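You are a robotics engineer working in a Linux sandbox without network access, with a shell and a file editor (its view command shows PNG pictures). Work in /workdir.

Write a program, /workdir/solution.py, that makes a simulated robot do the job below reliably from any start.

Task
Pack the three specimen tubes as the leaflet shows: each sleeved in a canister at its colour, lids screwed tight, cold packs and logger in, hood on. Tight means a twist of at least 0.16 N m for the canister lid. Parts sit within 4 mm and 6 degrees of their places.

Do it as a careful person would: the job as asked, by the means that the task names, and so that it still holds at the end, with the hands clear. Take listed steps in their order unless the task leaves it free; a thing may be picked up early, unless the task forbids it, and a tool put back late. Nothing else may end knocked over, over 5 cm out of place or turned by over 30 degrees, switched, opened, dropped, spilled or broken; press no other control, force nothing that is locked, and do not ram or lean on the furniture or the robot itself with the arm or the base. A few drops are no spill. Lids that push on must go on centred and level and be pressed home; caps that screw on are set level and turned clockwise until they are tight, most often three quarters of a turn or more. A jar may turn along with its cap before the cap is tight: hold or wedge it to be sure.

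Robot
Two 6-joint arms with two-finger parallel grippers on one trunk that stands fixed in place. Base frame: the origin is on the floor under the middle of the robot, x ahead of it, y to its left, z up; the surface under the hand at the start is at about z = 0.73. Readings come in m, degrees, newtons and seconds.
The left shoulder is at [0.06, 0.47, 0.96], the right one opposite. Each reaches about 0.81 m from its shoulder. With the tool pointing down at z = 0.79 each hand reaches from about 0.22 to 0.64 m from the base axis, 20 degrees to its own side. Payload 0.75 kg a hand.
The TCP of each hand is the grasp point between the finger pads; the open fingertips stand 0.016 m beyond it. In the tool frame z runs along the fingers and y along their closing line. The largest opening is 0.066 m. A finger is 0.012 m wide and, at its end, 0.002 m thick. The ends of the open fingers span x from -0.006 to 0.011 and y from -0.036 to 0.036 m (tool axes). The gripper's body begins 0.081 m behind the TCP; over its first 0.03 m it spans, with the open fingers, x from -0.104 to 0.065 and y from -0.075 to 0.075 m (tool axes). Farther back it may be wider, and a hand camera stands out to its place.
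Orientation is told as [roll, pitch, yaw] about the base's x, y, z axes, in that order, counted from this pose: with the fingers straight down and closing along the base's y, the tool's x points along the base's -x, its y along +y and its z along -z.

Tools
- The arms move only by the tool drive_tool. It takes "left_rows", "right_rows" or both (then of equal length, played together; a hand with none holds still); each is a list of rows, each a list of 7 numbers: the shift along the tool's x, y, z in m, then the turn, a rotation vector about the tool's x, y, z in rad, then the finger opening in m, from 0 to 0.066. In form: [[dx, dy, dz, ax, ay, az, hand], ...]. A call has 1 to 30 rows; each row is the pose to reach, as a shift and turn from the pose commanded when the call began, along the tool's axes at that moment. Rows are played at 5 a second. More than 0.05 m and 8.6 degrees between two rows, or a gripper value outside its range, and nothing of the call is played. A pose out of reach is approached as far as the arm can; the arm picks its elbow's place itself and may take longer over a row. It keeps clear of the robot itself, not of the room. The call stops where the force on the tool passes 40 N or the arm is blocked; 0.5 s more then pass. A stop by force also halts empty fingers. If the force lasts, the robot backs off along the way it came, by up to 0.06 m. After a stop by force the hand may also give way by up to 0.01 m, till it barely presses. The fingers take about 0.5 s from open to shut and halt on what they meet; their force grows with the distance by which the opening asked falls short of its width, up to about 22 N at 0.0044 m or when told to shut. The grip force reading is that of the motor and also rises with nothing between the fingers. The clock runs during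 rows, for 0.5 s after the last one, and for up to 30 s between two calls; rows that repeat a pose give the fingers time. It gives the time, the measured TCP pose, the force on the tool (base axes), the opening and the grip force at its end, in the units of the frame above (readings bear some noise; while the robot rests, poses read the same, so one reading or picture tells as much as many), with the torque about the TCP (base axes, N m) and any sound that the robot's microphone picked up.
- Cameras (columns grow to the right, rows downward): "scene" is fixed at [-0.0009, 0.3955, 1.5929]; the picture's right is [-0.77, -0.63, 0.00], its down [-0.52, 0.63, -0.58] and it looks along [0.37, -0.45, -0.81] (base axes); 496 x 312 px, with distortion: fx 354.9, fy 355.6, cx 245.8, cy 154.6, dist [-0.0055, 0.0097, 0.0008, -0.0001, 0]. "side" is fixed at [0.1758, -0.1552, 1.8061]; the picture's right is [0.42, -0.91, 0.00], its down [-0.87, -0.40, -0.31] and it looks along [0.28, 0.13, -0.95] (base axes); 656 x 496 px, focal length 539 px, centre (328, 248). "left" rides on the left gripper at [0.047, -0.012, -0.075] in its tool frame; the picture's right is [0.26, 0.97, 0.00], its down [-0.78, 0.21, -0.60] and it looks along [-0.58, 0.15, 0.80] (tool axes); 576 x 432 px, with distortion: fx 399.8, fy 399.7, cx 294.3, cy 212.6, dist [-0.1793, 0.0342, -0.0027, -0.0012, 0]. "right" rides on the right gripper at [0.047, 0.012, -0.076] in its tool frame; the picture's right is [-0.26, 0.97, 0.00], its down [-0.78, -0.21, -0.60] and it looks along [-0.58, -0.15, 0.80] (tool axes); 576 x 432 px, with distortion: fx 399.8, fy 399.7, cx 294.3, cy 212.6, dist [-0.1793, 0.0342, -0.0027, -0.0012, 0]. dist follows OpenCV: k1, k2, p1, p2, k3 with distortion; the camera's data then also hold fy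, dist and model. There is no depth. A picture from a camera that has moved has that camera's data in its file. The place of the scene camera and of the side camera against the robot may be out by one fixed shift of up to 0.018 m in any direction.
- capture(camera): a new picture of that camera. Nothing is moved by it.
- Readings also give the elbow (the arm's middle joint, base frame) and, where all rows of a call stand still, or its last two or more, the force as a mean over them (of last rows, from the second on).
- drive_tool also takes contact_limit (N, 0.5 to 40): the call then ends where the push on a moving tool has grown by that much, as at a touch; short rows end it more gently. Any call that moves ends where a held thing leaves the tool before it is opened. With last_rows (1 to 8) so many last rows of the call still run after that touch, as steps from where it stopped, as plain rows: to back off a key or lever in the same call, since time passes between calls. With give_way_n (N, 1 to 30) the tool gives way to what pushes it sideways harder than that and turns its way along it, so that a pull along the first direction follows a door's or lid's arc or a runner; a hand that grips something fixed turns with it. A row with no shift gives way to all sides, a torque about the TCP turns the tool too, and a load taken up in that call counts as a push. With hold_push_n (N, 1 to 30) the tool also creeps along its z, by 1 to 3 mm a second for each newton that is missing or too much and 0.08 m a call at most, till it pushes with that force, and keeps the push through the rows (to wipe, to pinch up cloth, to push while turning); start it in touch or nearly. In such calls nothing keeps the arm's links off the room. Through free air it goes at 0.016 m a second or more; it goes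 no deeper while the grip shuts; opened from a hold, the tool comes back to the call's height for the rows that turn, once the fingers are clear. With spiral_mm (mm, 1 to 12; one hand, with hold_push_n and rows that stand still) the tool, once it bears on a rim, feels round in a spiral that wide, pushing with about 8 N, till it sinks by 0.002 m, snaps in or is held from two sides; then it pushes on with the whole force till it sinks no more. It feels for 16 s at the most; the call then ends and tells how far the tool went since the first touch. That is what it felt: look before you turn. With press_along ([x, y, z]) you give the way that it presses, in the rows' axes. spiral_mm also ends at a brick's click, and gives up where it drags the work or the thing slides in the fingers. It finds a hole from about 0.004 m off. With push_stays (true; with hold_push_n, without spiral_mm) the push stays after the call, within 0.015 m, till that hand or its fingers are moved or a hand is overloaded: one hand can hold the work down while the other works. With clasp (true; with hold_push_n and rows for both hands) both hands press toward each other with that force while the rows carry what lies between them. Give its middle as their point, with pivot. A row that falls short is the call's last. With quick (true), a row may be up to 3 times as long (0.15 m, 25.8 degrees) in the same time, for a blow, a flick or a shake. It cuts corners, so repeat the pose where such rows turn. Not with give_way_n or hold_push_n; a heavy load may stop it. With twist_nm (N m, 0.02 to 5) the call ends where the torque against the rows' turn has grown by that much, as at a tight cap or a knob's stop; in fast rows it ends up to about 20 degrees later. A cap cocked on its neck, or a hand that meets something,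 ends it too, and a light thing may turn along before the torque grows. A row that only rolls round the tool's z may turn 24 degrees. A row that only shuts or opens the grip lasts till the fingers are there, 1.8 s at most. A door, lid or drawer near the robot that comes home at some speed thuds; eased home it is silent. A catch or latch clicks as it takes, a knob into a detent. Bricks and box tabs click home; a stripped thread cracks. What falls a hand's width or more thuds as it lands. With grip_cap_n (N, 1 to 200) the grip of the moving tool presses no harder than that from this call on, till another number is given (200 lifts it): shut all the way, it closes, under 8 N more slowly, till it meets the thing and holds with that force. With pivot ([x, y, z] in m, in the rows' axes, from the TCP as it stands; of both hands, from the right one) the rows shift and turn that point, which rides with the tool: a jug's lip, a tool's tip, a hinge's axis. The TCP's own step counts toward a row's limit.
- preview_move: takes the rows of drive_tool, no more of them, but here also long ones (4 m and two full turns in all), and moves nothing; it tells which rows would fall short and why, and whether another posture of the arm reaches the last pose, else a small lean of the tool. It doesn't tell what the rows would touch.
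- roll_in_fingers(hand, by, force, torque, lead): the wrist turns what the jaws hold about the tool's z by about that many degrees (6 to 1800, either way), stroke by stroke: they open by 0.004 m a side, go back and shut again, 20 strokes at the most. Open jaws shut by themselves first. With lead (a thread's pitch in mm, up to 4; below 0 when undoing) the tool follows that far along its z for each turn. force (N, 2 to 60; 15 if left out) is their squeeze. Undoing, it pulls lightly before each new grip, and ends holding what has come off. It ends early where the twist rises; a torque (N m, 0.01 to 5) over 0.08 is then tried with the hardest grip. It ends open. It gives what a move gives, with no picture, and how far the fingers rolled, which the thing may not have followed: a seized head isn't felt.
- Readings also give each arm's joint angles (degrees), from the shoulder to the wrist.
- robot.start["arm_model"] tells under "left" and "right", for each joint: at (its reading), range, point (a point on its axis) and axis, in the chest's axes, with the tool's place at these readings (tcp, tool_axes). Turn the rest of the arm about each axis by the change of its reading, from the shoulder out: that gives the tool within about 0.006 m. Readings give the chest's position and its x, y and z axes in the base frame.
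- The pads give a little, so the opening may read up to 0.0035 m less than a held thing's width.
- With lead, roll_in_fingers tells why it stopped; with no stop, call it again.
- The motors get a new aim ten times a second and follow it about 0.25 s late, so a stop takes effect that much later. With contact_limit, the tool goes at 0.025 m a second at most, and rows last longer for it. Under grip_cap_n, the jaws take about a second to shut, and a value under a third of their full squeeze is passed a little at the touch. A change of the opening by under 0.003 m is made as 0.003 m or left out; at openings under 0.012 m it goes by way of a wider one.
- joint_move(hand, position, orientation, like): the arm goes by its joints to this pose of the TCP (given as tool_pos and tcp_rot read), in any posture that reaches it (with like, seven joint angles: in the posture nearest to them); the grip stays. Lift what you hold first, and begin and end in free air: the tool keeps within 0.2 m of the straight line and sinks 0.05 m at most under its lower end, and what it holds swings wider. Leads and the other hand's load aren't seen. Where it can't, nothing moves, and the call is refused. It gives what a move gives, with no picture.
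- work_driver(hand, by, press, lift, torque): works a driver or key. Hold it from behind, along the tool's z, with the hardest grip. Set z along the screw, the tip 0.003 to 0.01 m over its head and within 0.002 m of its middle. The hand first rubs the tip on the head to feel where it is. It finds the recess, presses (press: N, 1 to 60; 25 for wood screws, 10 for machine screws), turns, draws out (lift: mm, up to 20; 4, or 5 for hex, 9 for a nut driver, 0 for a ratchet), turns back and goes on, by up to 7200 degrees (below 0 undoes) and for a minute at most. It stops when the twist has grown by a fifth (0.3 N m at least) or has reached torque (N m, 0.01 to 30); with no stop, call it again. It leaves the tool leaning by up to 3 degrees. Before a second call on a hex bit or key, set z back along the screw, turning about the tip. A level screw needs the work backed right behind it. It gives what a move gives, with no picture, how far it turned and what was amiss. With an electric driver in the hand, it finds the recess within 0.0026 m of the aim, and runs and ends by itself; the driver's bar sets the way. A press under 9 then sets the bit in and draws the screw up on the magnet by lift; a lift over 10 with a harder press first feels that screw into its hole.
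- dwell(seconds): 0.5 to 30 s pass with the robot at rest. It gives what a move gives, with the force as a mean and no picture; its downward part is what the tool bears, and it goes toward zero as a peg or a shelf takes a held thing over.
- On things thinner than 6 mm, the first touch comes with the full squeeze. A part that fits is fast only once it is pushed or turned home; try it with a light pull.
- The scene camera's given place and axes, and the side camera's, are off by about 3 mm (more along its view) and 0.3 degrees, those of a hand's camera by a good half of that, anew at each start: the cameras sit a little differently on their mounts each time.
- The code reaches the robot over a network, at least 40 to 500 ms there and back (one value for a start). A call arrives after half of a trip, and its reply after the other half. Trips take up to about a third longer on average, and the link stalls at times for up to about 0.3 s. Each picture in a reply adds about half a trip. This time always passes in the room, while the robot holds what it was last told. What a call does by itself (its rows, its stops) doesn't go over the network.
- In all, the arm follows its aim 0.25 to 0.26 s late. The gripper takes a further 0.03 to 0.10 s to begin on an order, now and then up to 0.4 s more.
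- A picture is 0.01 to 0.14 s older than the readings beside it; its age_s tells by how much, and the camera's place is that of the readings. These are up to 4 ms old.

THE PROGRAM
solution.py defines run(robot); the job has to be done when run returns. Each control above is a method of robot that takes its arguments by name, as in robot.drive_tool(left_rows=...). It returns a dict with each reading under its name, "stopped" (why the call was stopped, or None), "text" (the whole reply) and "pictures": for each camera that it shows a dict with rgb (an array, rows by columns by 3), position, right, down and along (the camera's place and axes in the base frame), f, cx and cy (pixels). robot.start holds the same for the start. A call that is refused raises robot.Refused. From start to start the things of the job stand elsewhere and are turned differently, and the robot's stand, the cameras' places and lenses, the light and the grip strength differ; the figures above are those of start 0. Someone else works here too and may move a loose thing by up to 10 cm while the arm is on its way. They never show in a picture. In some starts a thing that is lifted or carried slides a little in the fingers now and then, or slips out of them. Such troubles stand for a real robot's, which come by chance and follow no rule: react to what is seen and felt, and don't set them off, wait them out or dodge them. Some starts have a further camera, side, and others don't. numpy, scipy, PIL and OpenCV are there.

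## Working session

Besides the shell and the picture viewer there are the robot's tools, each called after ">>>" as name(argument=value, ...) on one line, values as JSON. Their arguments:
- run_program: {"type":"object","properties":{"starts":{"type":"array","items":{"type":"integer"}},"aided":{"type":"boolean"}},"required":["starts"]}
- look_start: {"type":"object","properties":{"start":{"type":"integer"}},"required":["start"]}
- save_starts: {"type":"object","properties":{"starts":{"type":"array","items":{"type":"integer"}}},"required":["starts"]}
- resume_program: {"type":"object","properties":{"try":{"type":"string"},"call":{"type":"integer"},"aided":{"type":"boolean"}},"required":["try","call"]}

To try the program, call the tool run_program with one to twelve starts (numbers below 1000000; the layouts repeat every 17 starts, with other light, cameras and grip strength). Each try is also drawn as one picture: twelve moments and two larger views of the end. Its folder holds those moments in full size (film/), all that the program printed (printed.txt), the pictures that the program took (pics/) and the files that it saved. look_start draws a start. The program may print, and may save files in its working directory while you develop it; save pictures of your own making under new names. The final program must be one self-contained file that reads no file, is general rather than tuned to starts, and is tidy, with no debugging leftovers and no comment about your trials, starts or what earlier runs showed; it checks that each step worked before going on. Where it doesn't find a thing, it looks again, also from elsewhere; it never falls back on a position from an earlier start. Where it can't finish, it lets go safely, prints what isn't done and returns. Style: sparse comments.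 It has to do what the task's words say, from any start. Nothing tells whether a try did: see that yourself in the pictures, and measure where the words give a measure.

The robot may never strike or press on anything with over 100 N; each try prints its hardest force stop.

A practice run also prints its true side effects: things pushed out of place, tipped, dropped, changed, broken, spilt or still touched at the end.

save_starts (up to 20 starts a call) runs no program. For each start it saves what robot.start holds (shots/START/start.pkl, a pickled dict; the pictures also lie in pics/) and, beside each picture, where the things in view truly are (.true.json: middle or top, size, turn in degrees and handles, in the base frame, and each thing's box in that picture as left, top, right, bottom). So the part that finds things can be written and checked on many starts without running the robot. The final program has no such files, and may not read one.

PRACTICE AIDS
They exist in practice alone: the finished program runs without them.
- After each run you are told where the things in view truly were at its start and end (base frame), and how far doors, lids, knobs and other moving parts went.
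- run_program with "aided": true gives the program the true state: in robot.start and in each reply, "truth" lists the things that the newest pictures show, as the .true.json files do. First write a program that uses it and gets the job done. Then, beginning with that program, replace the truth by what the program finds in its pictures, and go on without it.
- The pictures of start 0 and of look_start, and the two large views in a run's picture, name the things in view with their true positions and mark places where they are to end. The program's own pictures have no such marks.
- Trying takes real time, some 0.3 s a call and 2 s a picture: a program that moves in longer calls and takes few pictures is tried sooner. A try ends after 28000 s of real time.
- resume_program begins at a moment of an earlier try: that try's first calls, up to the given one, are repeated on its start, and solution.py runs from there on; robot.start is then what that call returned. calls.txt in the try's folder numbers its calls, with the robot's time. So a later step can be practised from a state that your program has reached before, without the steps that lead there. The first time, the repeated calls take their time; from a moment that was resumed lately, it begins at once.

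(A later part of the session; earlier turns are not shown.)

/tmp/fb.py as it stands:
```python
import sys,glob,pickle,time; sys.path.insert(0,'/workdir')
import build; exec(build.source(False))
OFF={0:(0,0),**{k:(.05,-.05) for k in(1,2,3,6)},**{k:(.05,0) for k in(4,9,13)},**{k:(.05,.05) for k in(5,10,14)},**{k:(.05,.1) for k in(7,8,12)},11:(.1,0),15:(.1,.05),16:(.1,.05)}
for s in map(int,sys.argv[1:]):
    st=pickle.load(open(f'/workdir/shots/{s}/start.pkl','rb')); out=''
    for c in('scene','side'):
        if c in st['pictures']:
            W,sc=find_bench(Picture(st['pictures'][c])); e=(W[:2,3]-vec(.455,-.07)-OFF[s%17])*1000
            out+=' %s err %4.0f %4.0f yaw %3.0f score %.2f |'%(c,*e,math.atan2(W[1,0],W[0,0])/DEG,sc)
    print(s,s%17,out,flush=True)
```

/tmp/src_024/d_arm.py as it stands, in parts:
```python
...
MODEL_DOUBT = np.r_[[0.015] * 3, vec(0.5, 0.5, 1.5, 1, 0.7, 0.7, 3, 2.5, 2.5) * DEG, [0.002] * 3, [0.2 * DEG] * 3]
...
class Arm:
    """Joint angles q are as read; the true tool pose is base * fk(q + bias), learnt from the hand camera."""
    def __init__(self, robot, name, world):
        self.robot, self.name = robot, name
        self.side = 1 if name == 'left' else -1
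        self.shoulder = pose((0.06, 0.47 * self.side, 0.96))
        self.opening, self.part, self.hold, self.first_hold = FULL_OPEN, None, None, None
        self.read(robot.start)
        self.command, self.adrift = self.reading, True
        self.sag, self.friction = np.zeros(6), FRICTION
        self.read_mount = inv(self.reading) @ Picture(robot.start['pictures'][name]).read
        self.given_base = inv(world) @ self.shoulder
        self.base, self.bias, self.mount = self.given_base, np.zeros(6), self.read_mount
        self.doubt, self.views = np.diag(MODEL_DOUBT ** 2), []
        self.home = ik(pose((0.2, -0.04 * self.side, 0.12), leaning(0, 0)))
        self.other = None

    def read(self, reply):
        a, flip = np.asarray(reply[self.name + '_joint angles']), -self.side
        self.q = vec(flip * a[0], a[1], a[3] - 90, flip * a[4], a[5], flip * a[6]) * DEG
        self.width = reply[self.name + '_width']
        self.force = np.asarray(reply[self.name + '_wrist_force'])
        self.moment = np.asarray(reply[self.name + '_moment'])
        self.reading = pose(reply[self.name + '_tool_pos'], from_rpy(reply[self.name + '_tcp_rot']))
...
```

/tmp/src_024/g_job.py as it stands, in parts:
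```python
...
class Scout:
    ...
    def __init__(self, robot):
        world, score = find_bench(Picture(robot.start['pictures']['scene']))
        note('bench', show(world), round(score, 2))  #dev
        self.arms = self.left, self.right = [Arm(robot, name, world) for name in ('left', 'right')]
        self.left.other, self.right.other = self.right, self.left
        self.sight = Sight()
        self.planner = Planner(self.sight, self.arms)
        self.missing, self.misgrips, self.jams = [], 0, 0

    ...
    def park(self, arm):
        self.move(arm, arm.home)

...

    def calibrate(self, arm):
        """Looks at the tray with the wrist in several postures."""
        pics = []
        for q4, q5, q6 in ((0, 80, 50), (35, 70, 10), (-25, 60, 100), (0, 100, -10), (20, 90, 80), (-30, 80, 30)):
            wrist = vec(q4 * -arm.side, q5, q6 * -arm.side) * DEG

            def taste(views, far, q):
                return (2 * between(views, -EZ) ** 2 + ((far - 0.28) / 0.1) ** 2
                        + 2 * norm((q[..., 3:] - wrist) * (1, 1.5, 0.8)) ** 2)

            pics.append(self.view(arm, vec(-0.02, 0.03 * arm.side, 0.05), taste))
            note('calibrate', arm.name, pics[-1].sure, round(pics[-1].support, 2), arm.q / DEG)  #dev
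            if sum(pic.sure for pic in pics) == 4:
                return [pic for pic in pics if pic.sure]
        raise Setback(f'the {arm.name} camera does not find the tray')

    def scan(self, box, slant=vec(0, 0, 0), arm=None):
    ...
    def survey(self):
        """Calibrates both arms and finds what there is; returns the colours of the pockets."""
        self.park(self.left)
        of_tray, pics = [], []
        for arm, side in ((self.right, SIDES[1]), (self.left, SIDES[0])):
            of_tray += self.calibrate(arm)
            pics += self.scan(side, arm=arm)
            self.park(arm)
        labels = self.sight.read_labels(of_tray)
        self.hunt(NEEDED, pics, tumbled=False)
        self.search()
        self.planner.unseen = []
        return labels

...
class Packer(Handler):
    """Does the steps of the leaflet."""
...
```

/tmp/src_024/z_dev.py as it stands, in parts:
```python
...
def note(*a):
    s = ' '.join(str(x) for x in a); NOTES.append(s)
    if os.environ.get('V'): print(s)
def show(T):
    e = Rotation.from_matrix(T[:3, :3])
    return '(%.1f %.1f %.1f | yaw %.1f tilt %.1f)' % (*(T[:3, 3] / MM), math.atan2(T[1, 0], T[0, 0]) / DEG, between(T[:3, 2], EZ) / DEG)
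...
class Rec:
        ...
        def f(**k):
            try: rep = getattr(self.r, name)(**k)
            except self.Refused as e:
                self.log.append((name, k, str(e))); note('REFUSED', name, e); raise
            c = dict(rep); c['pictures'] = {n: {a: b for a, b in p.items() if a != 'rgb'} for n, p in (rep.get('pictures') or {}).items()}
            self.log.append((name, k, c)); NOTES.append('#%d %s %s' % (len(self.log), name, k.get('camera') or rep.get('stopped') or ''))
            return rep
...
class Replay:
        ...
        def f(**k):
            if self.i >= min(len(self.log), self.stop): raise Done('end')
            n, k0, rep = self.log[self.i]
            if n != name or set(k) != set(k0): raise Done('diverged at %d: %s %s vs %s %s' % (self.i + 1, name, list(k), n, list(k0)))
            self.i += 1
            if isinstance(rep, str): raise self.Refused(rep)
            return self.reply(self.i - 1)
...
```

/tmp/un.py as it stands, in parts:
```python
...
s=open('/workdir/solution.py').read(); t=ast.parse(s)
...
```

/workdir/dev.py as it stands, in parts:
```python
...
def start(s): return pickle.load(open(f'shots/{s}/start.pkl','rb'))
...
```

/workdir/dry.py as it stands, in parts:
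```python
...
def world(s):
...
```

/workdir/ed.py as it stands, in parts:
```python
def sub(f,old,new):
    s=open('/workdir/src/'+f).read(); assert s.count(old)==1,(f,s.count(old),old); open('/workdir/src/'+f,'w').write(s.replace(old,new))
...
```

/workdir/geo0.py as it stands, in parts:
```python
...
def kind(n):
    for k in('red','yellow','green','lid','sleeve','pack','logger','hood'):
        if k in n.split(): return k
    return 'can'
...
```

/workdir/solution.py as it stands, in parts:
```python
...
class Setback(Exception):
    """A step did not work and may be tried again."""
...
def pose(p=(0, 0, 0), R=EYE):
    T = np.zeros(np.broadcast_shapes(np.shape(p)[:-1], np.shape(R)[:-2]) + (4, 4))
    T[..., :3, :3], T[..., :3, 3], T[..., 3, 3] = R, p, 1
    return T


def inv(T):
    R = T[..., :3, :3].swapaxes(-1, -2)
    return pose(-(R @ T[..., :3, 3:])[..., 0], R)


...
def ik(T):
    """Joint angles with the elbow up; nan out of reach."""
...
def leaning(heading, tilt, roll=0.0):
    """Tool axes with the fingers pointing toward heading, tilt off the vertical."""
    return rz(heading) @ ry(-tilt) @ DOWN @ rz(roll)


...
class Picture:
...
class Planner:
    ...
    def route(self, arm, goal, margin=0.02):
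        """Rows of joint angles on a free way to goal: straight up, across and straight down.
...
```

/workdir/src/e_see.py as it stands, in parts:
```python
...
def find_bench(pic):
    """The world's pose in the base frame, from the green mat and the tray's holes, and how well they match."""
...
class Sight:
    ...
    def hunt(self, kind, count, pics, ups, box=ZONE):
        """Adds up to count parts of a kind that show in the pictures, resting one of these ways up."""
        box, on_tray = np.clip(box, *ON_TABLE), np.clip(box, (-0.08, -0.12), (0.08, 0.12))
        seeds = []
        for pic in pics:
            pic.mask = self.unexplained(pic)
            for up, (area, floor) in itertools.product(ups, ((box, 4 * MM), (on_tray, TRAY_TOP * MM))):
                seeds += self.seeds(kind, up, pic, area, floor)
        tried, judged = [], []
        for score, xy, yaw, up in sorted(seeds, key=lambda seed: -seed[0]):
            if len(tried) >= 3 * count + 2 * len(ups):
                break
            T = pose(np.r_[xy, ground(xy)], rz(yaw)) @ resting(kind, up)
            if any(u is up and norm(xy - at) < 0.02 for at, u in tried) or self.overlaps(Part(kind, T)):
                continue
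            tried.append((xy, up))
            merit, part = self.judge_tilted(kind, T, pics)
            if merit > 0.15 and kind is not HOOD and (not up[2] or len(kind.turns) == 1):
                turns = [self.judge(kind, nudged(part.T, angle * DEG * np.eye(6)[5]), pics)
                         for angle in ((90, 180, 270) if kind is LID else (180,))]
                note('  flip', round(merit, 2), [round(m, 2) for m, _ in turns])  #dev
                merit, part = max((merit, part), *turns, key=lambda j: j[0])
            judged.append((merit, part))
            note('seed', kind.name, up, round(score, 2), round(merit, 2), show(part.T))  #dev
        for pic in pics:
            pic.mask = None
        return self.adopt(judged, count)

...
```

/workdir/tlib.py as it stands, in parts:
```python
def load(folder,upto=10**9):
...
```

```bash
cd /workdir && export OMP_NUM_THREADS=1 && (python /tmp/fb.py $(seq 1020 1049) > /tmp/a.txt & python /tmp/fb.py $(seq 1050 1079) > /tmp/b.txt; wait); cat /tmp/a.txt /tmp/b.txt | sort -k10 -n | head -22; cat /tmp/a.txt /tmp/b.txt | awk '$5>22||$5<-22||$6>22||$6<-22||$14>22||$14<-22||$15>22||$15<-22{print "BIG",$0}'; cat src/z_dev.py
```

```text
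1049 12  scene err   -9   -6 yaw   0 score 0.32 | side err  -13   -6 yaw   0 score 0.75 |
1035 15  scene err    1  -12 yaw  -1 score 0.40 | side err    1   -8 yaw   0 score 0.76 |
1044 7  scene err   -1    2 yaw   0 score 0.42 | side err   -1   10 yaw   2 score 0.60 |
1050 13  scene err   15    2 yaw   0 score 0.46 | side err    3   10 yaw   1 score 0.70 |
1059 5  scene err    3    4 yaw  -1 score 0.51 | side err   11    0 yaw   1 score 0.57 |
1079 8  scene err    3   -6 yaw  -1 score 0.56 | side err    3  -10 yaw   0 score 0.78 |
1027 7  scene err  -17   14 yaw  -1 score 0.57 | side err  -13    6 yaw   0 score 0.62 |
1028 8  scene err  -13   -2 yaw   1 score 0.59 | side err  -13    2 yaw   0 score 0.64 |
1076 5  scene err    7    0 yaw  -1 score 0.61 | side err    3   -8 yaw   0 score 0.62 |
1022 2  scene err   11    4 yaw   0 score 0.64 | side err    7   -4 yaw   0 score 0.53 |
1045 8  scene err    7  -10 yaw  -1 score 0.64 | side err    7   -6 yaw   0 score 0.62 |
1068 14  scene err  -13   -4 yaw   0 score 0.64 | side err   -9    4 yaw   0 score 0.63 |
1072 1  scene err  -13   -4 yaw   0 score 0.64 | side err   -9   -4 yaw   0 score 0.68 |
1040 3  scene err  -13    4 yaw   0 score 0.65 | side err   -9  -12 yaw   0 score 0.62 |
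1047 10  scene err   -9   -4 yaw   0 score 0.65 | side err   -9   -8 yaw  -1 score 0.47 |
1051 14  scene err   -1   -4 yaw   0 score 0.65 | side err    7    8 yaw   0 score 0.54 |
1026 6  scene err  -13    0 yaw   0 score 0.66 | side err   -9    0 yaw   0 score 0.65 |
1052 15  scene err  -11   -4 yaw   0 score 0.66 | side err   -7   -4 yaw   0 score 0.70 |
1060 6  scene err    3  -12 yaw   1 score 0.66 | side err   11   -8 yaw   0 score 0.68 |
1067 13  scene err    7  -14 yaw   0 score 0.66 | side err    7  -14 yaw   1 score 0.34 |
1024 4  scene err   -5   14 yaw   0 score 0.67 | side err    3    2 yaw   0 score 0.63 |
1029 9  scene err  -17   -6 yaw   1 score 0.67 | side err   -9    6 yaw   1 score 0.58 |
# ---- dev only
import pickle, time, os, sys
np.set_printoptions(precision=2, suppress=True, linewidth=200)
NOTES = []
def note(*a):
    s = ' '.join(str(x) for x in a); NOTES.append(s)
    if os.environ.get('V'): print(s)
def show(T):
    e = Rotation.from_matrix(T[:3, :3])
    return '(%.1f %.1f %.1f | yaw %.1f tilt %.1f)' % (*(T[:3, 3] / MM), math.atan2(T[1, 0], T[0, 0]) / DEG, between(T[:3, 2], EZ) / DEG)
def mmdeg(d): return np.round(np.r_[d[:3] / MM, d[3:] / DEG], 1)
def overlay(sight, pic, chosen=None, s=1.5):
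    im = cv2.resize(pic.rgb[..., ::-1].copy(), None, fx=s, fy=s, interpolation=cv2.INTER_CUBIC)
    B = sight.bodies(pic, *(chosen or []))
    for ch, col in ((sight.fixtures, (255, 255, 0)), (chosen or sight.parts, (255, 0, 255))):
        if ch:
            for u in Outline(pic, B, ch, 4.0).uv: cv2.circle(im, tuple(np.round(((u + 0.5) * s - 0.5) * 8).astype(int).tolist()), 6, col, -1, cv2.LINE_AA, 3)
    return im
class Rec:
    def __init__(self, robot):
        self.r, self.start, self.Refused, self.log = robot, robot.start, robot.Refused, []
    def __getattr__(self, name):
        def f(**k):
            try: rep = getattr(self.r, name)(**k)
            except self.Refused as e:
                self.log.append((name, k, str(e))); note('REFUSED', name, e); raise
            c = dict(rep); c['pictures'] = {n: {a: b for a, b in p.items() if a != 'rgb'} for n, p in (rep.get('pictures') or {}).items()}
            self.log.append((name, k, c)); NOTES.append('#%d %s %s' % (len(self.log), name, k.get('camera') or rep.get('stopped') or ''))
            return rep
        return f
class Done(BaseException): pass
class Replay:
    class Refused(Exception): pass
    def __init__(self, folder):
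        import glob
        self.start, self.log = pickle.load(open(folder + '/log.pkl', 'rb')); self.i = 0
        files = sorted(glob.glob(folder + '/pics/*.png'), key=lambda f: int(f.split('/')[-1].split('_')[0]))
        files = [f for f in files if not f.split('/')[-1].startswith('000_')]
        self.files = dict(zip([i for i, l in enumerate(self.log) if l[0] == 'capture'], files)); self.stop = 1e9
    def reply(self, i):
        n, k, rep = self.log[i]
        if n == 'capture': rep['pictures'][k['camera']]['rgb'] = cv2.imread(self.files[i])[..., ::-1]
        return rep
    def __getattr__(self, name):
        def f(**k):
            if self.i >= min(len(self.log), self.stop): raise Done('end')
            n, k0, rep = self.log[self.i]
            if n != name or set(k) != set(k0): raise Done('diverged at %d: %s %s vs %s %s' % (self.i + 1, name, list(k), n, list(k0)))
            self.i += 1
            if isinstance(rep, str): raise self.Refused(rep)
            return self.reply(self.i - 1)
        return f
def recorded(main):
    def run(robot):
        import traceback
        r = Rec(robot); t = time.process_time()
        try: main(r)
        except Exception as e: print('CRASH', repr(e)[:100]); NOTES.append(traceback.format_exc())
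        finally:
            pickle.dump((dict(robot.start), r.log), open('log.pkl', 'wb')); open('notes.txt', 'w').write('\n'.join(NOTES) + '\n')
            print('cpu %.0f' % (time.process_time() - t), 'setbacks', sum('SETBACK' in n for n in NOTES))
    return run
if 'run' in globals(): run_final = run; run = recorded(run)
```

```bash
cd /workdir && export OMP_NUM_THREADS=1 && cat > /tmp/e3.py <<'EOF'
from ed import *
sub('d_arm.py',"""        self.given_base = inv(world) @ self.shoulder
        self.base, self.bias, self.mount = self.given_base, np.zeros(6), self.read_mount
        self.doubt, self.views = np.diag(MODEL_DOUBT ** 2), []
        self.home = ik(pose((0.2, -0.04 * self.side, 0.12), leaning(0, 0)))
        self.other = None
""","""        self.home = ik(pose((0.2, -0.04 * self.side, 0.12), leaning(0, 0)))
        self.other = None
        self.reset_calibration(world)

    def reset_calibration(self, world):
        self.given_base = inv(world) @ self.shoulder
        self.base, self.bias, self.mount = self.given_base, np.zeros(6), self.read_mount
        self.doubt, self.views = np.diag(MODEL_DOUBT ** 2), []
""")
sub('g_job.py',"""        world, score = find_bench(Picture(robot.start['pictures']['scene']))
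        note('bench', show(world), round(score, 2))  #dev
        self.arms = self.left, self.right = [Arm(robot, name, world) for name in ('left', 'right')]
""","""        self.robot = robot
        self.world, self.match = find_bench(Picture(robot.start['pictures']['scene']))
        note('bench', show(self.world), round(self.match, 2))  #dev
        self.arms = self.left, self.right = [Arm(robot, name, self.world) for name in ('left', 'right')]
""")
sub('g_job.py',"""    def calibrate(self, arm):
""","""    def find_bench_again(self):
        \"\"\"Has all fixed cameras look for the bench with the arms out of the way.\"\"\"
        for arm in self.arms:
            self.park(arm)
        found = [find_bench(Picture(self.robot.capture(camera=name)['pictures'][name]))
                 for name in ('scene', 'side') if name in self.robot.start['pictures']]
        self.world, self.match = max(found + [(self.world, self.match)], key=lambda f: f[1])
        note('bench again', [(show(T), round(match, 2)) for T, match in found])  #dev
        for arm in self.arms:
            arm.reset_calibration(self.world)

    def calibrate(self, arm):
""")
sub('g_job.py',"""        raise Setback(f'the {arm.name} camera does not find the tray')
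""","""        self.match = 0.0
        raise Setback(f'the {arm.name} camera does not find the tray')
""")
sub('g_job.py',"""        self.park(self.left)
        of_tray, pics = [], []
""","""        if self.match < 0.5:
            self.find_bench_again()
        self.park(self.left)
        of_tray, pics = [], []
""")
sub('e_see.py',"for score, xy, yaw, up in sorted(seeds, key=lambda seed: -seed[0]):","for _, xy, yaw, up in sorted(seeds, key=lambda seed: -seed[0]):")
sub('e_see.py',"note('seed', kind.name, up, round(score, 2), round(merit, 2)","note('seed', kind.name, up, round(merit, 2)")
EOF
PYTHONPATH=. python /tmp/e3.py && python build.py final && python /tmp/un.py && awk 'length>120' solution.py; cat > /tmp/t9.py <<'EOF'
import sys,pickle; sys.path.insert(0,'/workdir')
import solution as S, numpy as np
class R:
    class Refused(Exception): pass
    def __init__(s,n,side):
        s.start=pickle.load(open(f'/workdir/shots/{n}/start.pkl','rb'))
        if not side: s.start['pictures'].pop('side')
    def capture(s,camera): return {'pictures':{camera:s.start['pictures'][camera]}}
for n,side in((1049,1),(1035,0)):
    p=S.Packer(R(n,side)); print(p.match,p.world[:3,3])
    for a in p.arms: print(a.name,'route home', None if (r:=p.planner.route(a,a.home)) is None else len(r))
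    p.park=lambda a:None; p.find_bench_again(); print(p.match,p.world[:3,3],p.left.base[:3,3])
EOF
python /tmp/t9.py; rm -rf __pycache__/solution*; rm -rf /tmp/src_025; cp -r src /tmp/src_025; cp solution.py /tmp/solution_025.py; grep -n "capture" runs/024_start100/calls.txt | head -3; head -5 runs/024_start100/calls.txt | cut -c1-200
```

```text
2755 lines
local taste 2382 {'q'}
undefined set()
0.31992611351979083 [0.496 0.024 0.73 ]
left route home 5
right route home 25
0.7516073057923184 [0.492 0.024 0.73 ] [-0.432  0.446  0.23 ]
0.40451145142498734 [ 0.556 -0.032  0.73 ]
left route home 12
right route home 21
0.40451145142498734 [ 0.556 -0.032  0.73 ] [-0.50468556  0.49326715  0.23      ]
5:5 7.4 s capture
7:7 11.6 s capture
9:9 16.2 s capture
1 1.5 s joint_move
2 4.3 s drive_tool
3 5.3 s joint_move
4 7.2 s drive_tool
5 7.4 s capture
```

>>> run_program(starts=[90,91,94,95,96,99,103,104,105,1007,1049,1050])

```text
start 90: the program ran to its end; ended at 1583 s after 653 calls; force stops 0; side effects: none; picture: runs/029_start90/film.png
truly, at the start (base frame, m): square canister middle [0.455, 0.35, 0.771], turned -90.0 degrees; absorbent sleeve middle [0.535, 0.35, 0.776], turned -90.0 degrees; red capped specimen tube middle [0.61, 0.27, 0.786], turned -90.0 degrees; square canister middle [0.455, 0.27, 0.771], turned -90.0 degrees; absorbent sleeve middle [0.535, 0.27, 0.776], turned -90.0 degrees; yellow capped specimen tube middle [0.61, 0.19, 0.786], turned -90.0 degrees; square canister middle [0.455, 0.19, 0.771], turned -90.0 degrees; absorbent sleeve middle [0.535, 0.19, 0.776], turned -90.0 degrees; green capped specimen tube middle [0.61, 0.35, 0.786], turned -90.0 degrees; slim cold pack middle [0.272, -0.341, 0.739], turned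 -90.0 degrees; slim cold pack middle [0.352, -0.247, 0.775], turned -90.0 degrees; slim cold pack middle [0.395, -0.497, 0.739], turned 14.0 degrees; slim cold pack middle [0.408, -0.247, 0.775], turned -90.0 degrees; temperature logger middle [0.35, -0.08, 0.776], turned -90.0 degrees; shipper hood middle [0.574, -0.327, 0.801], turned -89.0 degrees; canister lid middle [0.323, 0.364, 0.763], turned 1.0 degrees
truly, at the end (base frame, m): square canister middle [0.505, 0.058, 0.787], turned -89.0 degrees; absorbent sleeve middle [0.506, 0.057, 0.796], turned -119.0 degrees; red capped specimen tube middle [0.506, 0.058, 0.808], turned -120.0 degrees; square canister middle [0.505, -0.02, 0.787], turned 89.0 degrees; absorbent sleeve middle [0.505, -0.019, 0.796], turned -91.0 degrees; yellow capped specimen tube middle [0.506, -0.02, 0.808], turned -108.0 degrees; square canister middle [0.504, -0.097, 0.787], turned 178.0 degrees; absorbent sleeve middle [0.505, -0.097, 0.796], turned 162.0 degrees; green capped specimen tube middle [0.505, -0.096, 0.808], turned -62.0 degrees; slim cold pack middle [0.448, 0.044, 0.787], turned 91.0 degrees; slim cold pack middle [0.447, -0.082, 0.787], turned -90.0 degrees; slim cold pack middle [0.562, 0.044, 0.787], turned 90.0 degrees; slim cold pack middle [0.562, -0.082, 0.787], turned 90.0 degrees; temperature logger middle [0.448, -0.02, 0.788], turned -91.0 degrees; shipper hood middle [0.506, -0.019, 0.837], turned -90.0 degrees; canister lid middle [0.505, 0.058, 0.832], turned 32.0 degrees
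Packed: all steps are done.

start 91: the program ran to its end; ended at 1781 s after 661 calls; force stops 0; side effects: none; picture: runs/029_start91/film.png
truly, at the start (base frame, m): square canister middle [0.455, 0.25, 0.771], turned -90.0 degrees; absorbent sleeve middle [0.529, 0.299, 0.776], turned 65.0 degrees; red capped specimen tube middle [0.61, 0.17, 0.786], turned -90.0 degrees; square canister middle [0.455, 0.17, 0.771], turned -90.0 degrees; absorbent sleeve middle [0.56, 0.21, 0.776], turned 146.0 degrees; yellow capped specimen tube middle [0.61, 0.09, 0.786], turned -90.0 degrees; square canister middle [0.455, 0.09, 0.771], turned -90.0 degrees; absorbent sleeve middle [0.516, 0.071, 0.776], turned -134.0 degrees; green capped specimen tube middle [0.61, 0.25, 0.786], turned -90.0 degrees; slim cold pack middle [0.343, -0.588, 0.739], turned 177.0 degrees; slim cold pack middle [0.352, -0.347, 0.775], turned -90.0 degrees; slim cold pack middle [0.408, -0.463, 0.775], turned -90.0 degrees; slim cold pack middle [0.408, -0.347, 0.775], turned -90.0 degrees; temperature logger middle [0.35, -0.18, 0.776], turned -90.0 degrees; shipper hood middle [0.545, -0.415, 0.801], turned -90.0 degrees; canister lid middle [0.317, 0.325, 0.759], turned -129.0 degrees
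truly, at the end (base frame, m): square canister middle [0.505, -0.041, 0.787], turned 91.0 degrees; absorbent sleeve middle [0.506, -0.041, 0.796], turned 84.0 degrees; red capped specimen tube middle [0.506, -0.041, 0.808], turned -91.0 degrees; square canister middle [0.504, -0.12, 0.787], turned 91.0 degrees; absorbent sleeve middle [0.503, -0.12, 0.796], turned 88.0 degrees; yellow capped specimen tube middle [0.503, -0.12, 0.808], turned -85.0 degrees; square canister middle [0.504, -0.198, 0.787], turned 91.0 degrees; absorbent sleeve middle [0.505, -0.198, 0.796], turned -177.0 degrees; green capped specimen tube middle [0.505, -0.198, 0.808], turned -163.0 degrees; slim cold pack middle [0.448, -0.057, 0.787], turned 90.0 degrees; slim cold pack middle [0.561, -0.183, 0.787], turned -90.0 degrees; slim cold pack middle [0.561, -0.057, 0.787], turned 90.0 degrees; slim cold pack middle [0.447, -0.182, 0.787], turned -90.0 degrees; temperature logger middle [0.447, -0.12, 0.788], turned -90.0 degrees; shipper hood middle [0.505, -0.12, 0.837], turned -90.0 degrees; canister lid middle [0.505, -0.041, 0.832], turned 96.0 degrees
Packed: all steps are done.

start 94: the program ran to its end; ended at 1965 s after 676 calls; force stops 0; side effects: none; picture: runs/029_start94/film.png
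truly, at the start (base frame, m): square canister middle [0.471, 0.305, 0.771], turned 24.0 degrees; absorbent sleeve middle [0.553, 0.311, 0.776], turned -36.0 degrees; red capped specimen tube middle [0.61, 0.22, 0.786], turned -90.0 degrees; square canister middle [0.455, 0.22, 0.771], turned -90.0 degrees; absorbent sleeve middle [0.522, 0.212, 0.776], turned -146.0 degrees; yellow capped specimen tube middle [0.61, 0.14, 0.786], turned -90.0 degrees; square canister middle [0.46, 0.11, 0.771], turned -32.0 degrees; absorbent sleeve middle [0.553, 0.109, 0.776], turned -38.0 degrees; green capped specimen tube middle [0.61, 0.3, 0.786], turned -90.0 degrees; slim cold pack middle [0.264, -0.432, 0.739], turned 76.0 degrees; slim cold pack middle [0.352, -0.297, 0.775], turned -90.0 degrees; slim cold pack middle [0.408, -0.413, 0.775], turned -90.0 degrees; slim cold pack middle [0.408, -0.297, 0.775], turned -90.0 degrees; temperature logger middle [0.35, -0.13, 0.776], turned -90.0 degrees; shipper hood middle [0.545, -0.365, 0.801], turned -90.0 degrees; canister lid middle [0.349, 0.327, 0.763], turned -141.0 degrees
truly, at the end (base frame, m): square canister middle [0.505, 0.008, 0.787], turned -89.0 degrees; absorbent sleeve middle [0.505, 0.008, 0.796], turned -73.0 degrees; red capped specimen tube middle [0.504, 0.007, 0.808], turned -103.0 degrees; square canister middle [0.505, -0.069, 0.787], turned 180.0 degrees; absorbent sleeve middle [0.505, -0.07, 0.796], turned 171.0 degrees; yellow capped specimen tube middle [0.505, -0.071, 0.808], turned -72.0 degrees; square canister middle [0.504, -0.148, 0.787], turned -92.0 degrees; absorbent sleeve middle [0.505, -0.148, 0.796], turned -82.0 degrees; green capped specimen tube middle [0.506, -0.148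, 0.808], turned 153.0 degrees; slim cold pack middle [0.448, -0.007, 0.787], turned -90.0 degrees; slim cold pack middle [0.562, -0.007, 0.787], turned 90.0 degrees; slim cold pack middle [0.448, -0.132, 0.787], turned -90.0 degrees; slim cold pack middle [0.562, -0.132, 0.787], turned -90.0 degrees; temperature logger middle [0.448, -0.069, 0.788], turned -90.0 degrees; shipper hood middle [0.505, -0.07, 0.837], turned -90.0 degrees; canister lid middle [0.505, 0.009, 0.832], turned 147.0 degrees
Packed: all steps are done.

start 95: the program ran to its end; ended at 1667 s after 638 calls; force stops 0; side effects: none; picture: runs/029_start95/film.png
truly, at the start (base frame, m): square canister middle [0.461, 0.37, 0.771], turned 142.0 degrees; absorbent sleeve middle [0.535, 0.35, 0.776], turned -90.0 degrees; red capped specimen tube middle [0.61, 0.27, 0.786], turned -90.0 degrees; square canister middle [0.438, 0.287, 0.771], turned -112.0 degrees; absorbent sleeve middle [0.535, 0.27, 0.776], turned -90.0 degrees; yellow capped specimen tube middle [0.61, 0.19, 0.786], turned -90.0 degrees; square canister middle [0.455, 0.19, 0.771], turned -90.0 degrees; absorbent sleeve middle [0.552, 0.215, 0.776], turned -121.0 degrees; green capped specimen tube middle [0.61, 0.35, 0.786], turned -90.0 degrees; slim cold pack middle [0.321, -0.424, 0.771], turned 126.0 degrees; slim cold pack middle [0.316, -0.252, 0.771], turned -79.0 degrees; slim cold pack middle [0.408, -0.363, 0.775], turned -90.0 degrees; slim cold pack middle [0.408, -0.247, 0.775], turned -90.0 degrees; temperature logger middle [0.35, -0.08, 0.776], turned -90.0 degrees; shipper hood middle [0.545, -0.315, 0.801], turned -90.0 degrees; canister lid middle [0.348, 0.359, 0.763],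 turned 56.0 degrees
truly, at the end (base frame, m): square canister middle [0.505, 0.059, 0.787], turned -178.0 degrees; absorbent sleeve middle [0.504, 0.06, 0.796], turned -120.0 degrees; red capped specimen tube middle [0.504, 0.059, 0.808], turned -103.0 degrees; square canister middle [0.504, -0.019, 0.787], turned -90.0 degrees; absorbent sleeve middle [0.505, -0.019, 0.796], turned -91.0 degrees; yellow capped specimen tube middle [0.506, -0.018, 0.808], turned -107.0 degrees; square canister middle [0.504, -0.098, 0.787], turned 90.0 degrees; absorbent sleeve middle [0.505, -0.097, 0.796], turned -152.0 degrees; green capped specimen tube middle [0.504, -0.098, 0.808], turned -57.0 degrees; slim cold pack middle [0.447, -0.082, 0.787], turned -91.0 degrees; slim cold pack middle [0.561, -0.082, 0.787], turned 90.0 degrees; slim cold pack middle [0.562, 0.043, 0.787], turned 90.0 degrees; slim cold pack middle [0.449, 0.044, 0.787], turned -90.0 degrees; temperature logger middle [0.448, -0.018, 0.788], turned -90.0 degrees; shipper hood middle [0.504, -0.019, 0.837], turned -90.0 degrees; canister lid middle [0.505, 0.059, 0.832], turned 68.0 degrees
Packed: all steps are done.

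start 96: the program ran to its end; ended at 2069 s after 701 calls; force stops 0; side effects: none; picture: runs/029_start96/film.png
truly, at the start (base frame, m): square canister middle [0.505, 0.3, 0.771], turned -90.0 degrees; absorbent sleeve middle [0.58, 0.348, 0.776], turned 3.0 degrees; red capped specimen tube middle [0.66, 0.22, 0.786], turned -90.0 degrees; square canister middle [0.505, 0.22, 0.771], turned -90.0 degrees; absorbent sleeve middle [0.567, 0.216, 0.776], turned 13.0 degrees; yellow capped specimen tube middle [0.66, 0.14, 0.786], turned -90.0 degrees; square canister middle [0.511, 0.148, 0.771], turned -4.0 degrees; absorbent sleeve middle [0.578, 0.162, 0.776], turned -2.0 degrees; green capped specimen tube middle [0.66, 0.3, 0.786], turned -90.0 degrees; slim cold pack middle [0.415, -0.516, 0.763], turned 175.0 degrees; slim cold pack middle [0.402, -0.297, 0.775], turned -90.0 degrees; slim cold pack middle [0.458, -0.413, 0.775], turned -90.0 degrees; slim cold pack middle [0.458, -0.297, 0.775], turned -90.0 degrees; temperature logger middle [0.4, -0.13, 0.776], turned -90.0 degrees; shipper hood middle [0.595, -0.365, 0.801], turned -90.0 degrees; canister lid middle [0.363, 0.29, 0.763], turned 80.0 degrees
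truly, at the end (base frame, m): square canister middle [0.556, 0.008, 0.787], turned -179.0 degrees; absorbent sleeve middle [0.554, 0.009, 0.796], turned 3.0 degrees; red capped specimen tube middle [0.554, 0.009, 0.808], turned -119.0 degrees; square canister middle [0.555, -0.07, 0.787], turned 90.0 degrees; absorbent sleeve middle [0.554, -0.07, 0.796], turned 63.0 degrees; yellow capped specimen tube middle [0.553, -0.07, 0.808], turned -80.0 degrees; square canister middle [0.555, -0.149, 0.787], turned 180.0 degrees; absorbent sleeve middle [0.555, -0.149, 0.796], turned -32.0 degrees; green capped specimen tube middle [0.556, -0.15, 0.808], turned 135.0 degrees; slim cold pack middle [0.499, -0.133, 0.787], turned -90.0 degrees; slim cold pack middle [0.612, -0.134, 0.787], turned -89.0 degrees; slim cold pack middle [0.614, -0.006, 0.787], turned -90.0 degrees; slim cold pack middle [0.499, -0.007, 0.787], turned -90.0 degrees; temperature logger middle [0.499, -0.069, 0.788], turned -91.0 degrees; shipper hood middle [0.556, -0.07, 0.837], turned -90.0 degrees; canister lid middle [0.556, 0.008, 0.832], turned 141.0 degrees
Packed: all steps are done.

start 99: the program ran to its end; ended at 2385 s after 861 calls; force stops 0; side effects: none; picture: runs/029_start99/film.png
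truly, at the start (base frame, m): square canister middle [0.467, 0.384, 0.771], turned -64.0 degrees; absorbent sleeve middle [0.543, 0.399, 0.776], turned 66.0 degrees; red capped specimen tube middle [0.61, 0.27, 0.786], turned -90.0 degrees; square canister middle [0.464, 0.262, 0.771], turned 11.0 degrees; absorbent sleeve middle [0.567, 0.304, 0.776], turned 88.0 degrees; yellow capped specimen tube middle [0.61, 0.19, 0.786], turned -90.0 degrees; square canister middle [0.458, 0.168, 0.771], turned 58.0 degrees; absorbent sleeve middle [0.531, 0.176, 0.776], turned 153.0 degrees; green capped specimen tube middle [0.61, 0.35, 0.786], turned -90.0 degrees; slim cold pack middle [0.32, -0.494, 0.742], turned 135.0 degrees; slim cold pack middle [0.311, -0.299, 0.771], turned -88.0 degrees; slim cold pack middle [0.408, -0.363, 0.775], turned -90.0 degrees; slim cold pack middle [0.408, -0.247, 0.775], turned -90.0 degrees; temperature logger middle [0.35, -0.08, 0.776], turned -90.0 degrees; shipper hood middle [0.545, -0.315, 0.801], turned -90.0 degrees; canister lid middle [0.366, 0.416, 0.761], turned 171.0 degrees
truly, at the end (base frame, m): square canister middle [0.505, 0.059, 0.787], turned -92.0 degrees; absorbent sleeve middle [0.505, 0.058, 0.796], turned 15.0 degrees; red capped specimen tube middle [0.506, 0.058, 0.808], turned -109.0 degrees; square canister middle [0.505, -0.02, 0.787], turned -180.0 degrees; absorbent sleeve middle [0.504, -0.019, 0.796], turned 74.0 degrees; yellow capped specimen tube middle [0.504, -0.019, 0.808], turned -107.0 degrees; square canister middle [0.504, -0.097, 0.787], turned -90.0 degrees; absorbent sleeve middle [0.504, -0.097, 0.796], turned 80.0 degrees; green capped specimen tube middle [0.505, -0.098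, 0.808], turned 133.0 degrees; slim cold pack middle [0.448, 0.044, 0.787], turned 90.0 degrees; slim cold pack middle [0.562, 0.044, 0.787], turned 90.0 degrees; slim cold pack middle [0.447, -0.082, 0.787], turned -90.0 degrees; slim cold pack middle [0.561, -0.082, 0.787], turned -90.0 degrees; temperature logger middle [0.448, -0.02, 0.788], turned -89.0 degrees; shipper hood middle [0.505, -0.019, 0.837], turned -90.0 degrees; canister lid middle [0.505, 0.059, 0.832], turned 49.0 degrees
Packed: all steps are done.

start 103: the program ran to its end; ended at 1817 s after 668 calls; force stops 0; side effects: none; picture: runs/029_start103/film.png
truly, at the start (base frame, m): square canister middle [0.5, 0.329, 0.767], turned 108.0 degrees; absorbent sleeve middle [0.535, 0.25, 0.776], turned -90.0 degrees; red capped specimen tube middle [0.61, 0.17, 0.786], turned -90.0 degrees; square canister middle [0.455, 0.17, 0.771], turned -90.0 degrees; absorbent sleeve middle [0.553, 0.168, 0.776], turned 4.0 degrees; yellow capped specimen tube middle [0.61, 0.09, 0.786], turned -90.0 degrees; square canister middle [0.464, 0.087, 0.771], turned 100.0 degrees; absorbent sleeve middle [0.552, 0.057, 0.776], turned -161.0 degrees; green capped specimen tube middle [0.61, 0.25, 0.786], turned -90.0 degrees; slim cold pack middle [0.27, -0.537, 0.739], turned -92.0 degrees; slim cold pack middle [0.352, -0.347, 0.775], turned -90.0 degrees; slim cold pack middle [0.408, -0.463, 0.775], turned -90.0 degrees; slim cold pack middle [0.408, -0.347, 0.775], turned -90.0 degrees; temperature logger middle [0.35, -0.18, 0.776], turned -90.0 degrees; shipper hood middle [0.545, -0.415, 0.801], turned -90.0 degrees; canister lid middle [0.403, 0.325, 0.76], turned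 -33.0 degrees
truly, at the end (base frame, m): square canister middle [0.504, -0.042, 0.787], turned 90.0 degrees; absorbent sleeve middle [0.504, -0.042, 0.796], turned -72.0 degrees; red capped specimen tube middle [0.505, -0.042, 0.808], turned -104.0 degrees; square canister middle [0.504, -0.119, 0.787], turned 91.0 degrees; absorbent sleeve middle [0.504, -0.119, 0.796], turned -40.0 degrees; yellow capped specimen tube middle [0.504, -0.119, 0.808], turned -88.0 degrees; square canister middle [0.505, -0.198, 0.787], turned -1.0 degrees; absorbent sleeve middle [0.505, -0.197, 0.796], turned 122.0 degrees; green capped specimen tube middle [0.505, -0.198, 0.808], turned -136.0 degrees; slim cold pack middle [0.447, -0.056, 0.787], turned -90.0 degrees; slim cold pack middle [0.562, -0.057, 0.787], turned -90.0 degrees; slim cold pack middle [0.446, -0.182, 0.787], turned -90.0 degrees; slim cold pack middle [0.561, -0.182, 0.787], turned -90.0 degrees; temperature logger middle [0.447, -0.119, 0.788], turned -90.0 degrees; shipper hood middle [0.504, -0.119, 0.837], turned -90.0 degrees; canister lid middle [0.504, -0.042, 0.832], turned 135.0 degrees
Packed: all steps are done.

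start 104: the program ran to its end; ended at 1875 s after 652 calls; force stops 0; side effects: none; picture: runs/029_start104/film.png
truly, at the start (base frame, m): square canister middle [0.455, 0.25, 0.771], turned -90.0 degrees; absorbent sleeve middle [0.524, 0.282, 0.776], turned 12.0 degrees; red capped specimen tube middle [0.61, 0.17, 0.786], turned -90.0 degrees; square canister middle [0.455, 0.17, 0.771], turned -90.0 degrees; absorbent sleeve middle [0.535, 0.17, 0.776], turned -90.0 degrees; yellow capped specimen tube middle [0.61, 0.09, 0.786], turned -90.0 degrees; square canister middle [0.471, 0.058, 0.771], turned 119.0 degrees; absorbent sleeve middle [0.56, 0.055, 0.776], turned 43.0 degrees; green capped specimen tube middle [0.61, 0.25, 0.786], turned -90.0 degrees; slim cold pack middle [0.348, -0.599, 0.739], turned -3.0 degrees; slim cold pack middle [0.352, -0.347, 0.775], turned -90.0 degrees; slim cold pack middle [0.408, -0.463, 0.775], turned -90.0 degrees; slim cold pack middle [0.408, -0.347, 0.775], turned -90.0 degrees; temperature logger middle [0.35, -0.18, 0.776], turned -90.0 degrees; shipper hood middle [0.545, -0.415, 0.801], turned -90.0 degrees; canister lid middle [0.371, 0.282, 0.763], turned 151.0 degrees
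truly, at the end (base frame, m): square canister middle [0.505, -0.042, 0.787], turned 92.0 degrees; absorbent sleeve middle [0.506, -0.043, 0.796], turned 28.0 degrees; red capped specimen tube middle [0.507, -0.043, 0.808], turned -118.0 degrees; square canister middle [0.506, -0.12, 0.787], turned 92.0 degrees; absorbent sleeve middle [0.505, -0.12, 0.796], turned 166.0 degrees; yellow capped specimen tube middle [0.506, -0.119, 0.808], turned -88.0 degrees; square canister middle [0.506, -0.198, 0.787], turned 90.0 degrees; absorbent sleeve middle [0.507, -0.197, 0.796], turned -30.0 degrees; green capped specimen tube middle [0.507, -0.197, 0.808], turned -164.0 degrees; slim cold pack middle [0.447, -0.058, 0.787], turned -90.0 degrees; slim cold pack middle [0.449, -0.182, 0.787], turned -90.0 degrees; slim cold pack middle [0.562, -0.057, 0.787], turned -89.0 degrees; slim cold pack middle [0.563, -0.183, 0.787], turned -90.0 degrees; temperature logger middle [0.448, -0.121, 0.788], turned -90.0 degrees; shipper hood middle [0.505, -0.12, 0.837], turned -90.0 degrees; canister lid middle [0.505, -0.042, 0.832], turned -13.0 degrees
Packed: all steps are done.

start 105: the program ran to its end; ended at 2569 s after 890 calls; force stops 0; side effects: none; picture: runs/029_start105/film.png
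truly, at the start (base frame, m): square canister middle [0.462, 0.318, 0.769], turned 161.0 degrees; absorbent sleeve middle [0.562, 0.362, 0.747], turned 177.0 degrees; red capped specimen tube middle [0.61, 0.17, 0.786], turned -90.0 degrees; square canister middle [0.437, 0.205, 0.771], turned -73.0 degrees; absorbent sleeve middle [0.505, 0.216, 0.776], turned -26.0 degrees; yellow capped specimen tube middle [0.61, 0.09, 0.786], turned -90.0 degrees; square canister middle [0.457, 0.123, 0.771], turned 124.0 degrees; absorbent sleeve middle [0.535, 0.09, 0.776], turned -90.0 degrees; green capped specimen tube middle [0.61, 0.25, 0.786], turned -90.0 degrees; slim cold pack middle [0.408, -0.599, 0.739], turned -157.0 degrees; slim cold pack middle [0.352, -0.347, 0.775], turned -90.0 degrees; slim cold pack middle [0.408, -0.463, 0.775], turned -90.0 degrees; slim cold pack middle [0.408, -0.347, 0.775], turned -90.0 degrees; temperature logger middle [0.35, -0.18, 0.776], turned -90.0 degrees; shipper hood middle [0.545, -0.415, 0.801], turned -90.0 degrees; canister lid middle [0.329, 0.273, 0.763], turned 132.0 degrees
truly, at the end (base frame, m): square canister middle [0.505, -0.042, 0.787], turned 1.0 degrees; absorbent sleeve middle [0.505, -0.042, 0.796], turned 70.0 degrees; red capped specimen tube middle [0.504, -0.042, 0.808], turned -122.0 degrees; square canister middle [0.505, -0.119, 0.787], turned 90.0 degrees; absorbent sleeve middle [0.505, -0.119, 0.796], turned -59.0 degrees; yellow capped specimen tube middle [0.506, -0.119, 0.808], turned -92.0 degrees; square canister middle [0.504, -0.198, 0.787], turned 91.0 degrees; absorbent sleeve middle [0.505, -0.198, 0.796], turned -166.0 degrees; green capped specimen tube middle [0.504, -0.197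, 0.808], turned -147.0 degrees; slim cold pack middle [0.448, -0.056, 0.787], turned -90.0 degrees; slim cold pack middle [0.561, -0.183, 0.787], turned -90.0 degrees; slim cold pack middle [0.562, -0.058, 0.787], turned 90.0 degrees; slim cold pack middle [0.408, -0.381, 0.763], turned -92.0 degrees; temperature logger middle [0.35, -0.18, 0.776], turned -90.0 degrees; shipper hood middle [0.557, -0.415, 0.801], turned -92.0 degrees; canister lid middle [0.505, -0.042, 0.832], turned -105.0 degrees
Stopped (no cold pack can be brought). Not done: cold packs in, logger in, hood on.

start 1007: the program ran to its end; ended at 1857 s after 641 calls; force stops 0; side effects: none; picture: runs/029_start1007/film.png
truly, at the start (base frame, m): square canister middle [0.455, 0.3, 0.771], turned -90.0 degrees; absorbent sleeve middle [0.497, 0.405, 0.747], turned -1.0 degrees; red capped specimen tube middle [0.61, 0.22, 0.786], turned -90.0 degrees; square canister middle [0.48, 0.238, 0.771], turned -95.0 degrees; absorbent sleeve middle [0.549, 0.218, 0.776], turned -36.0 degrees; yellow capped specimen tube middle [0.61, 0.14, 0.786], turned -90.0 degrees; square canister middle [0.47, 0.108, 0.771], turned -111.0 degrees; absorbent sleeve middle [0.545, 0.137, 0.776], turned -74.0 degrees; green capped specimen tube middle [0.61, 0.3, 0.786], turned -90.0 degrees; slim cold pack middle [0.352, -0.413, 0.775], turned -90.0 degrees; slim cold pack middle [0.352, -0.297, 0.775], turned -90.0 degrees; slim cold pack middle [0.408, -0.413, 0.775], turned -90.0 degrees; slim cold pack middle [0.408, -0.297, 0.775], turned -90.0 degrees; temperature logger middle [0.35, -0.13, 0.776], turned -90.0 degrees; shipper hood middle [0.545, -0.365, 0.801], turned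 -90.0 degrees; canister lid middle [0.314, 0.308, 0.763], turned -45.0 degrees
truly, at the end (base frame, m): square canister middle [0.505, 0.008, 0.787], turned -89.0 degrees; absorbent sleeve middle [0.505, 0.008, 0.796], turned -150.0 degrees; red capped specimen tube middle [0.506, 0.008, 0.808], turned -104.0 degrees; square canister middle [0.505, -0.07, 0.787], turned -180.0 degrees; absorbent sleeve middle [0.505, -0.069, 0.796], turned -15.0 degrees; yellow capped specimen tube middle [0.506, -0.069, 0.808], turned -73.0 degrees; square canister middle [0.504, -0.148, 0.787], turned 180.0 degrees; absorbent sleeve middle [0.505, -0.148, 0.796], turned -132.0 degrees; green capped specimen tube middle [0.505, -0.147, 0.808], turned -57.0 degrees; slim cold pack middle [0.561, -0.134, 0.787], turned 89.0 degrees; slim cold pack middle [0.447, -0.007, 0.787], turned -90.0 degrees; slim cold pack middle [0.446, -0.134, 0.787], turned -90.0 degrees; slim cold pack middle [0.562, -0.008, 0.787], turned 90.0 degrees; temperature logger middle [0.448, -0.069, 0.788], turned -90.0 degrees; shipper hood middle [0.504, -0.07, 0.837], turned -90.0 degrees; canister lid middle [0.505, 0.008, 0.832], turned 12.0 degrees
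Packed: all steps are done.

start 1049: the program ran to its end; ended at 1817 s after 619 calls; force stops 0; side effects: none; picture: runs/029_start1049/film.png
truly, at the start (base frame, m): square canister middle [0.482, 0.44, 0.771], turned -153.0 degrees; absorbent sleeve middle [0.593, 0.502, 0.748], turned -3.0 degrees; red capped specimen tube middle [0.61, 0.32, 0.786], turned -90.0 degrees; square canister middle [0.455, 0.32, 0.771], turned -90.0 degrees; absorbent sleeve middle [0.535, 0.32, 0.776], turned -90.0 degrees; yellow capped specimen tube middle [0.61, 0.24, 0.786], turned -90.0 degrees; square canister middle [0.457, 0.213, 0.771], turned -134.0 degrees; absorbent sleeve middle [0.548, 0.227, 0.776], turned 88.0 degrees; green capped specimen tube middle [0.61, 0.4, 0.786], turned -90.0 degrees; slim cold pack middle [0.377, -0.447, 0.739], turned 28.0 degrees; slim cold pack middle [0.352, -0.197, 0.775], turned -90.0 degrees; slim cold pack middle [0.408, -0.313, 0.775], turned -90.0 degrees; slim cold pack middle [0.408, -0.197, 0.775], turned -90.0 degrees; temperature logger middle [0.35, -0.03, 0.776], turned -90.0 degrees; shipper hood middle [0.545, -0.265, 0.801], turned -90.0 degrees; canister lid middle [0.375, 0.432, 0.763], turned 22.0 degrees
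truly, at the end (base frame, m): square canister middle [0.506, 0.108, 0.787], turned -179.0 degrees; absorbent sleeve middle [0.506, 0.109, 0.796], turned 176.0 degrees; red capped specimen tube middle [0.507, 0.11, 0.808], turned -81.0 degrees; square canister middle [0.506, 0.031, 0.787], turned -90.0 degrees; absorbent sleeve middle [0.506, 0.03, 0.796], turned -101.0 degrees; yellow capped specimen tube middle [0.507, 0.03, 0.808], turned -103.0 degrees; square canister middle [0.504, -0.048, 0.787], turned 90.0 degrees; absorbent sleeve middle [0.504, -0.049, 0.796], turned 36.0 degrees; green capped specimen tube middle [0.506, -0.049, 0.808], turned -157.0 degrees; slim cold pack middle [0.449, 0.093, 0.787], turned 90.0 degrees; slim cold pack middle [0.447, -0.033, 0.787], turned -90.0 degrees; slim cold pack middle [0.562, 0.094, 0.787], turned 91.0 degrees; slim cold pack middle [0.561, -0.033, 0.787], turned 90.0 degrees; temperature logger middle [0.447, 0.031, 0.788], turned -90.0 degrees; shipper hood middle [0.505, 0.03, 0.837], turned -90.0 degrees; canister lid middle [0.506, 0.108, 0.832], turned -21.0 degrees
Packed: all steps are done.

start 1050: the program ran to its end; ended at 1725 s after 667 calls; force stops 0; side effects: none; picture: runs/029_start1050/film.png
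truly, at the start (base frame, m): square canister middle [0.455, 0.3, 0.771], turned -90.0 degrees; absorbent sleeve middle [0.549, 0.284, 0.776], turned -169.0 degrees; red capped specimen tube middle [0.61, 0.22, 0.786], turned -90.0 degrees; square canister middle [0.462, 0.21, 0.771], turned -43.0 degrees; absorbent sleeve middle [0.535, 0.22, 0.776], turned -90.0 degrees; yellow capped specimen tube middle [0.61, 0.14, 0.786], turned -90.0 degrees; square canister middle [0.455, 0.14, 0.771], turned -90.0 degrees; absorbent sleeve middle [0.54, 0.115, 0.776], turned -160.0 degrees; green capped specimen tube middle [0.61, 0.3, 0.786], turned -90.0 degrees; slim cold pack middle [0.352, -0.413, 0.775], turned -90.0 degrees; slim cold pack middle [0.352, -0.297, 0.775], turned -90.0 degrees; slim cold pack middle [0.408, -0.413, 0.775], turned -90.0 degrees; slim cold pack middle [0.408, -0.297, 0.775], turned -90.0 degrees; temperature logger middle [0.35, -0.13, 0.776], turned -90.0 degrees; shipper hood middle [0.545, -0.365, 0.801], turned -90.0 degrees; canister lid middle [0.353, 0.3, 0.763], turned 159.0 degrees
truly, at the end (base frame, m): square canister middle [0.505, 0.009, 0.787], turned 0.0 degrees; absorbent sleeve middle [0.505, 0.009, 0.796], turned 179.0 degrees; red capped specimen tube middle [0.505, 0.009, 0.808], turned -104.0 degrees; square canister middle [0.505, -0.07, 0.787], turned -179.0 degrees; absorbent sleeve middle [0.506, -0.069, 0.796], turned -61.0 degrees; yellow capped specimen tube middle [0.506, -0.07, 0.808], turned -75.0 degrees; square canister middle [0.504, -0.147, 0.787], turned -180.0 degrees; absorbent sleeve middle [0.503, -0.148, 0.796], turned 142.0 degrees; green capped specimen tube middle [0.504, -0.147, 0.808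], turned -56.0 degrees; slim cold pack middle [0.447, -0.132, 0.787], turned -90.0 degrees; slim cold pack middle [0.448, -0.007, 0.787], turned -90.0 degrees; slim cold pack middle [0.563, -0.008, 0.787], turned -90.0 degrees; slim cold pack middle [0.561, -0.133, 0.787], turned -90.0 degrees; temperature logger middle [0.448, -0.068, 0.788], turned -90.0 degrees; shipper hood middle [0.505, -0.07, 0.837], turned -90.0 degrees; canister lid middle [0.505, 0.009, 0.832], turned -157.0 degrees
Packed: all steps are done.
```

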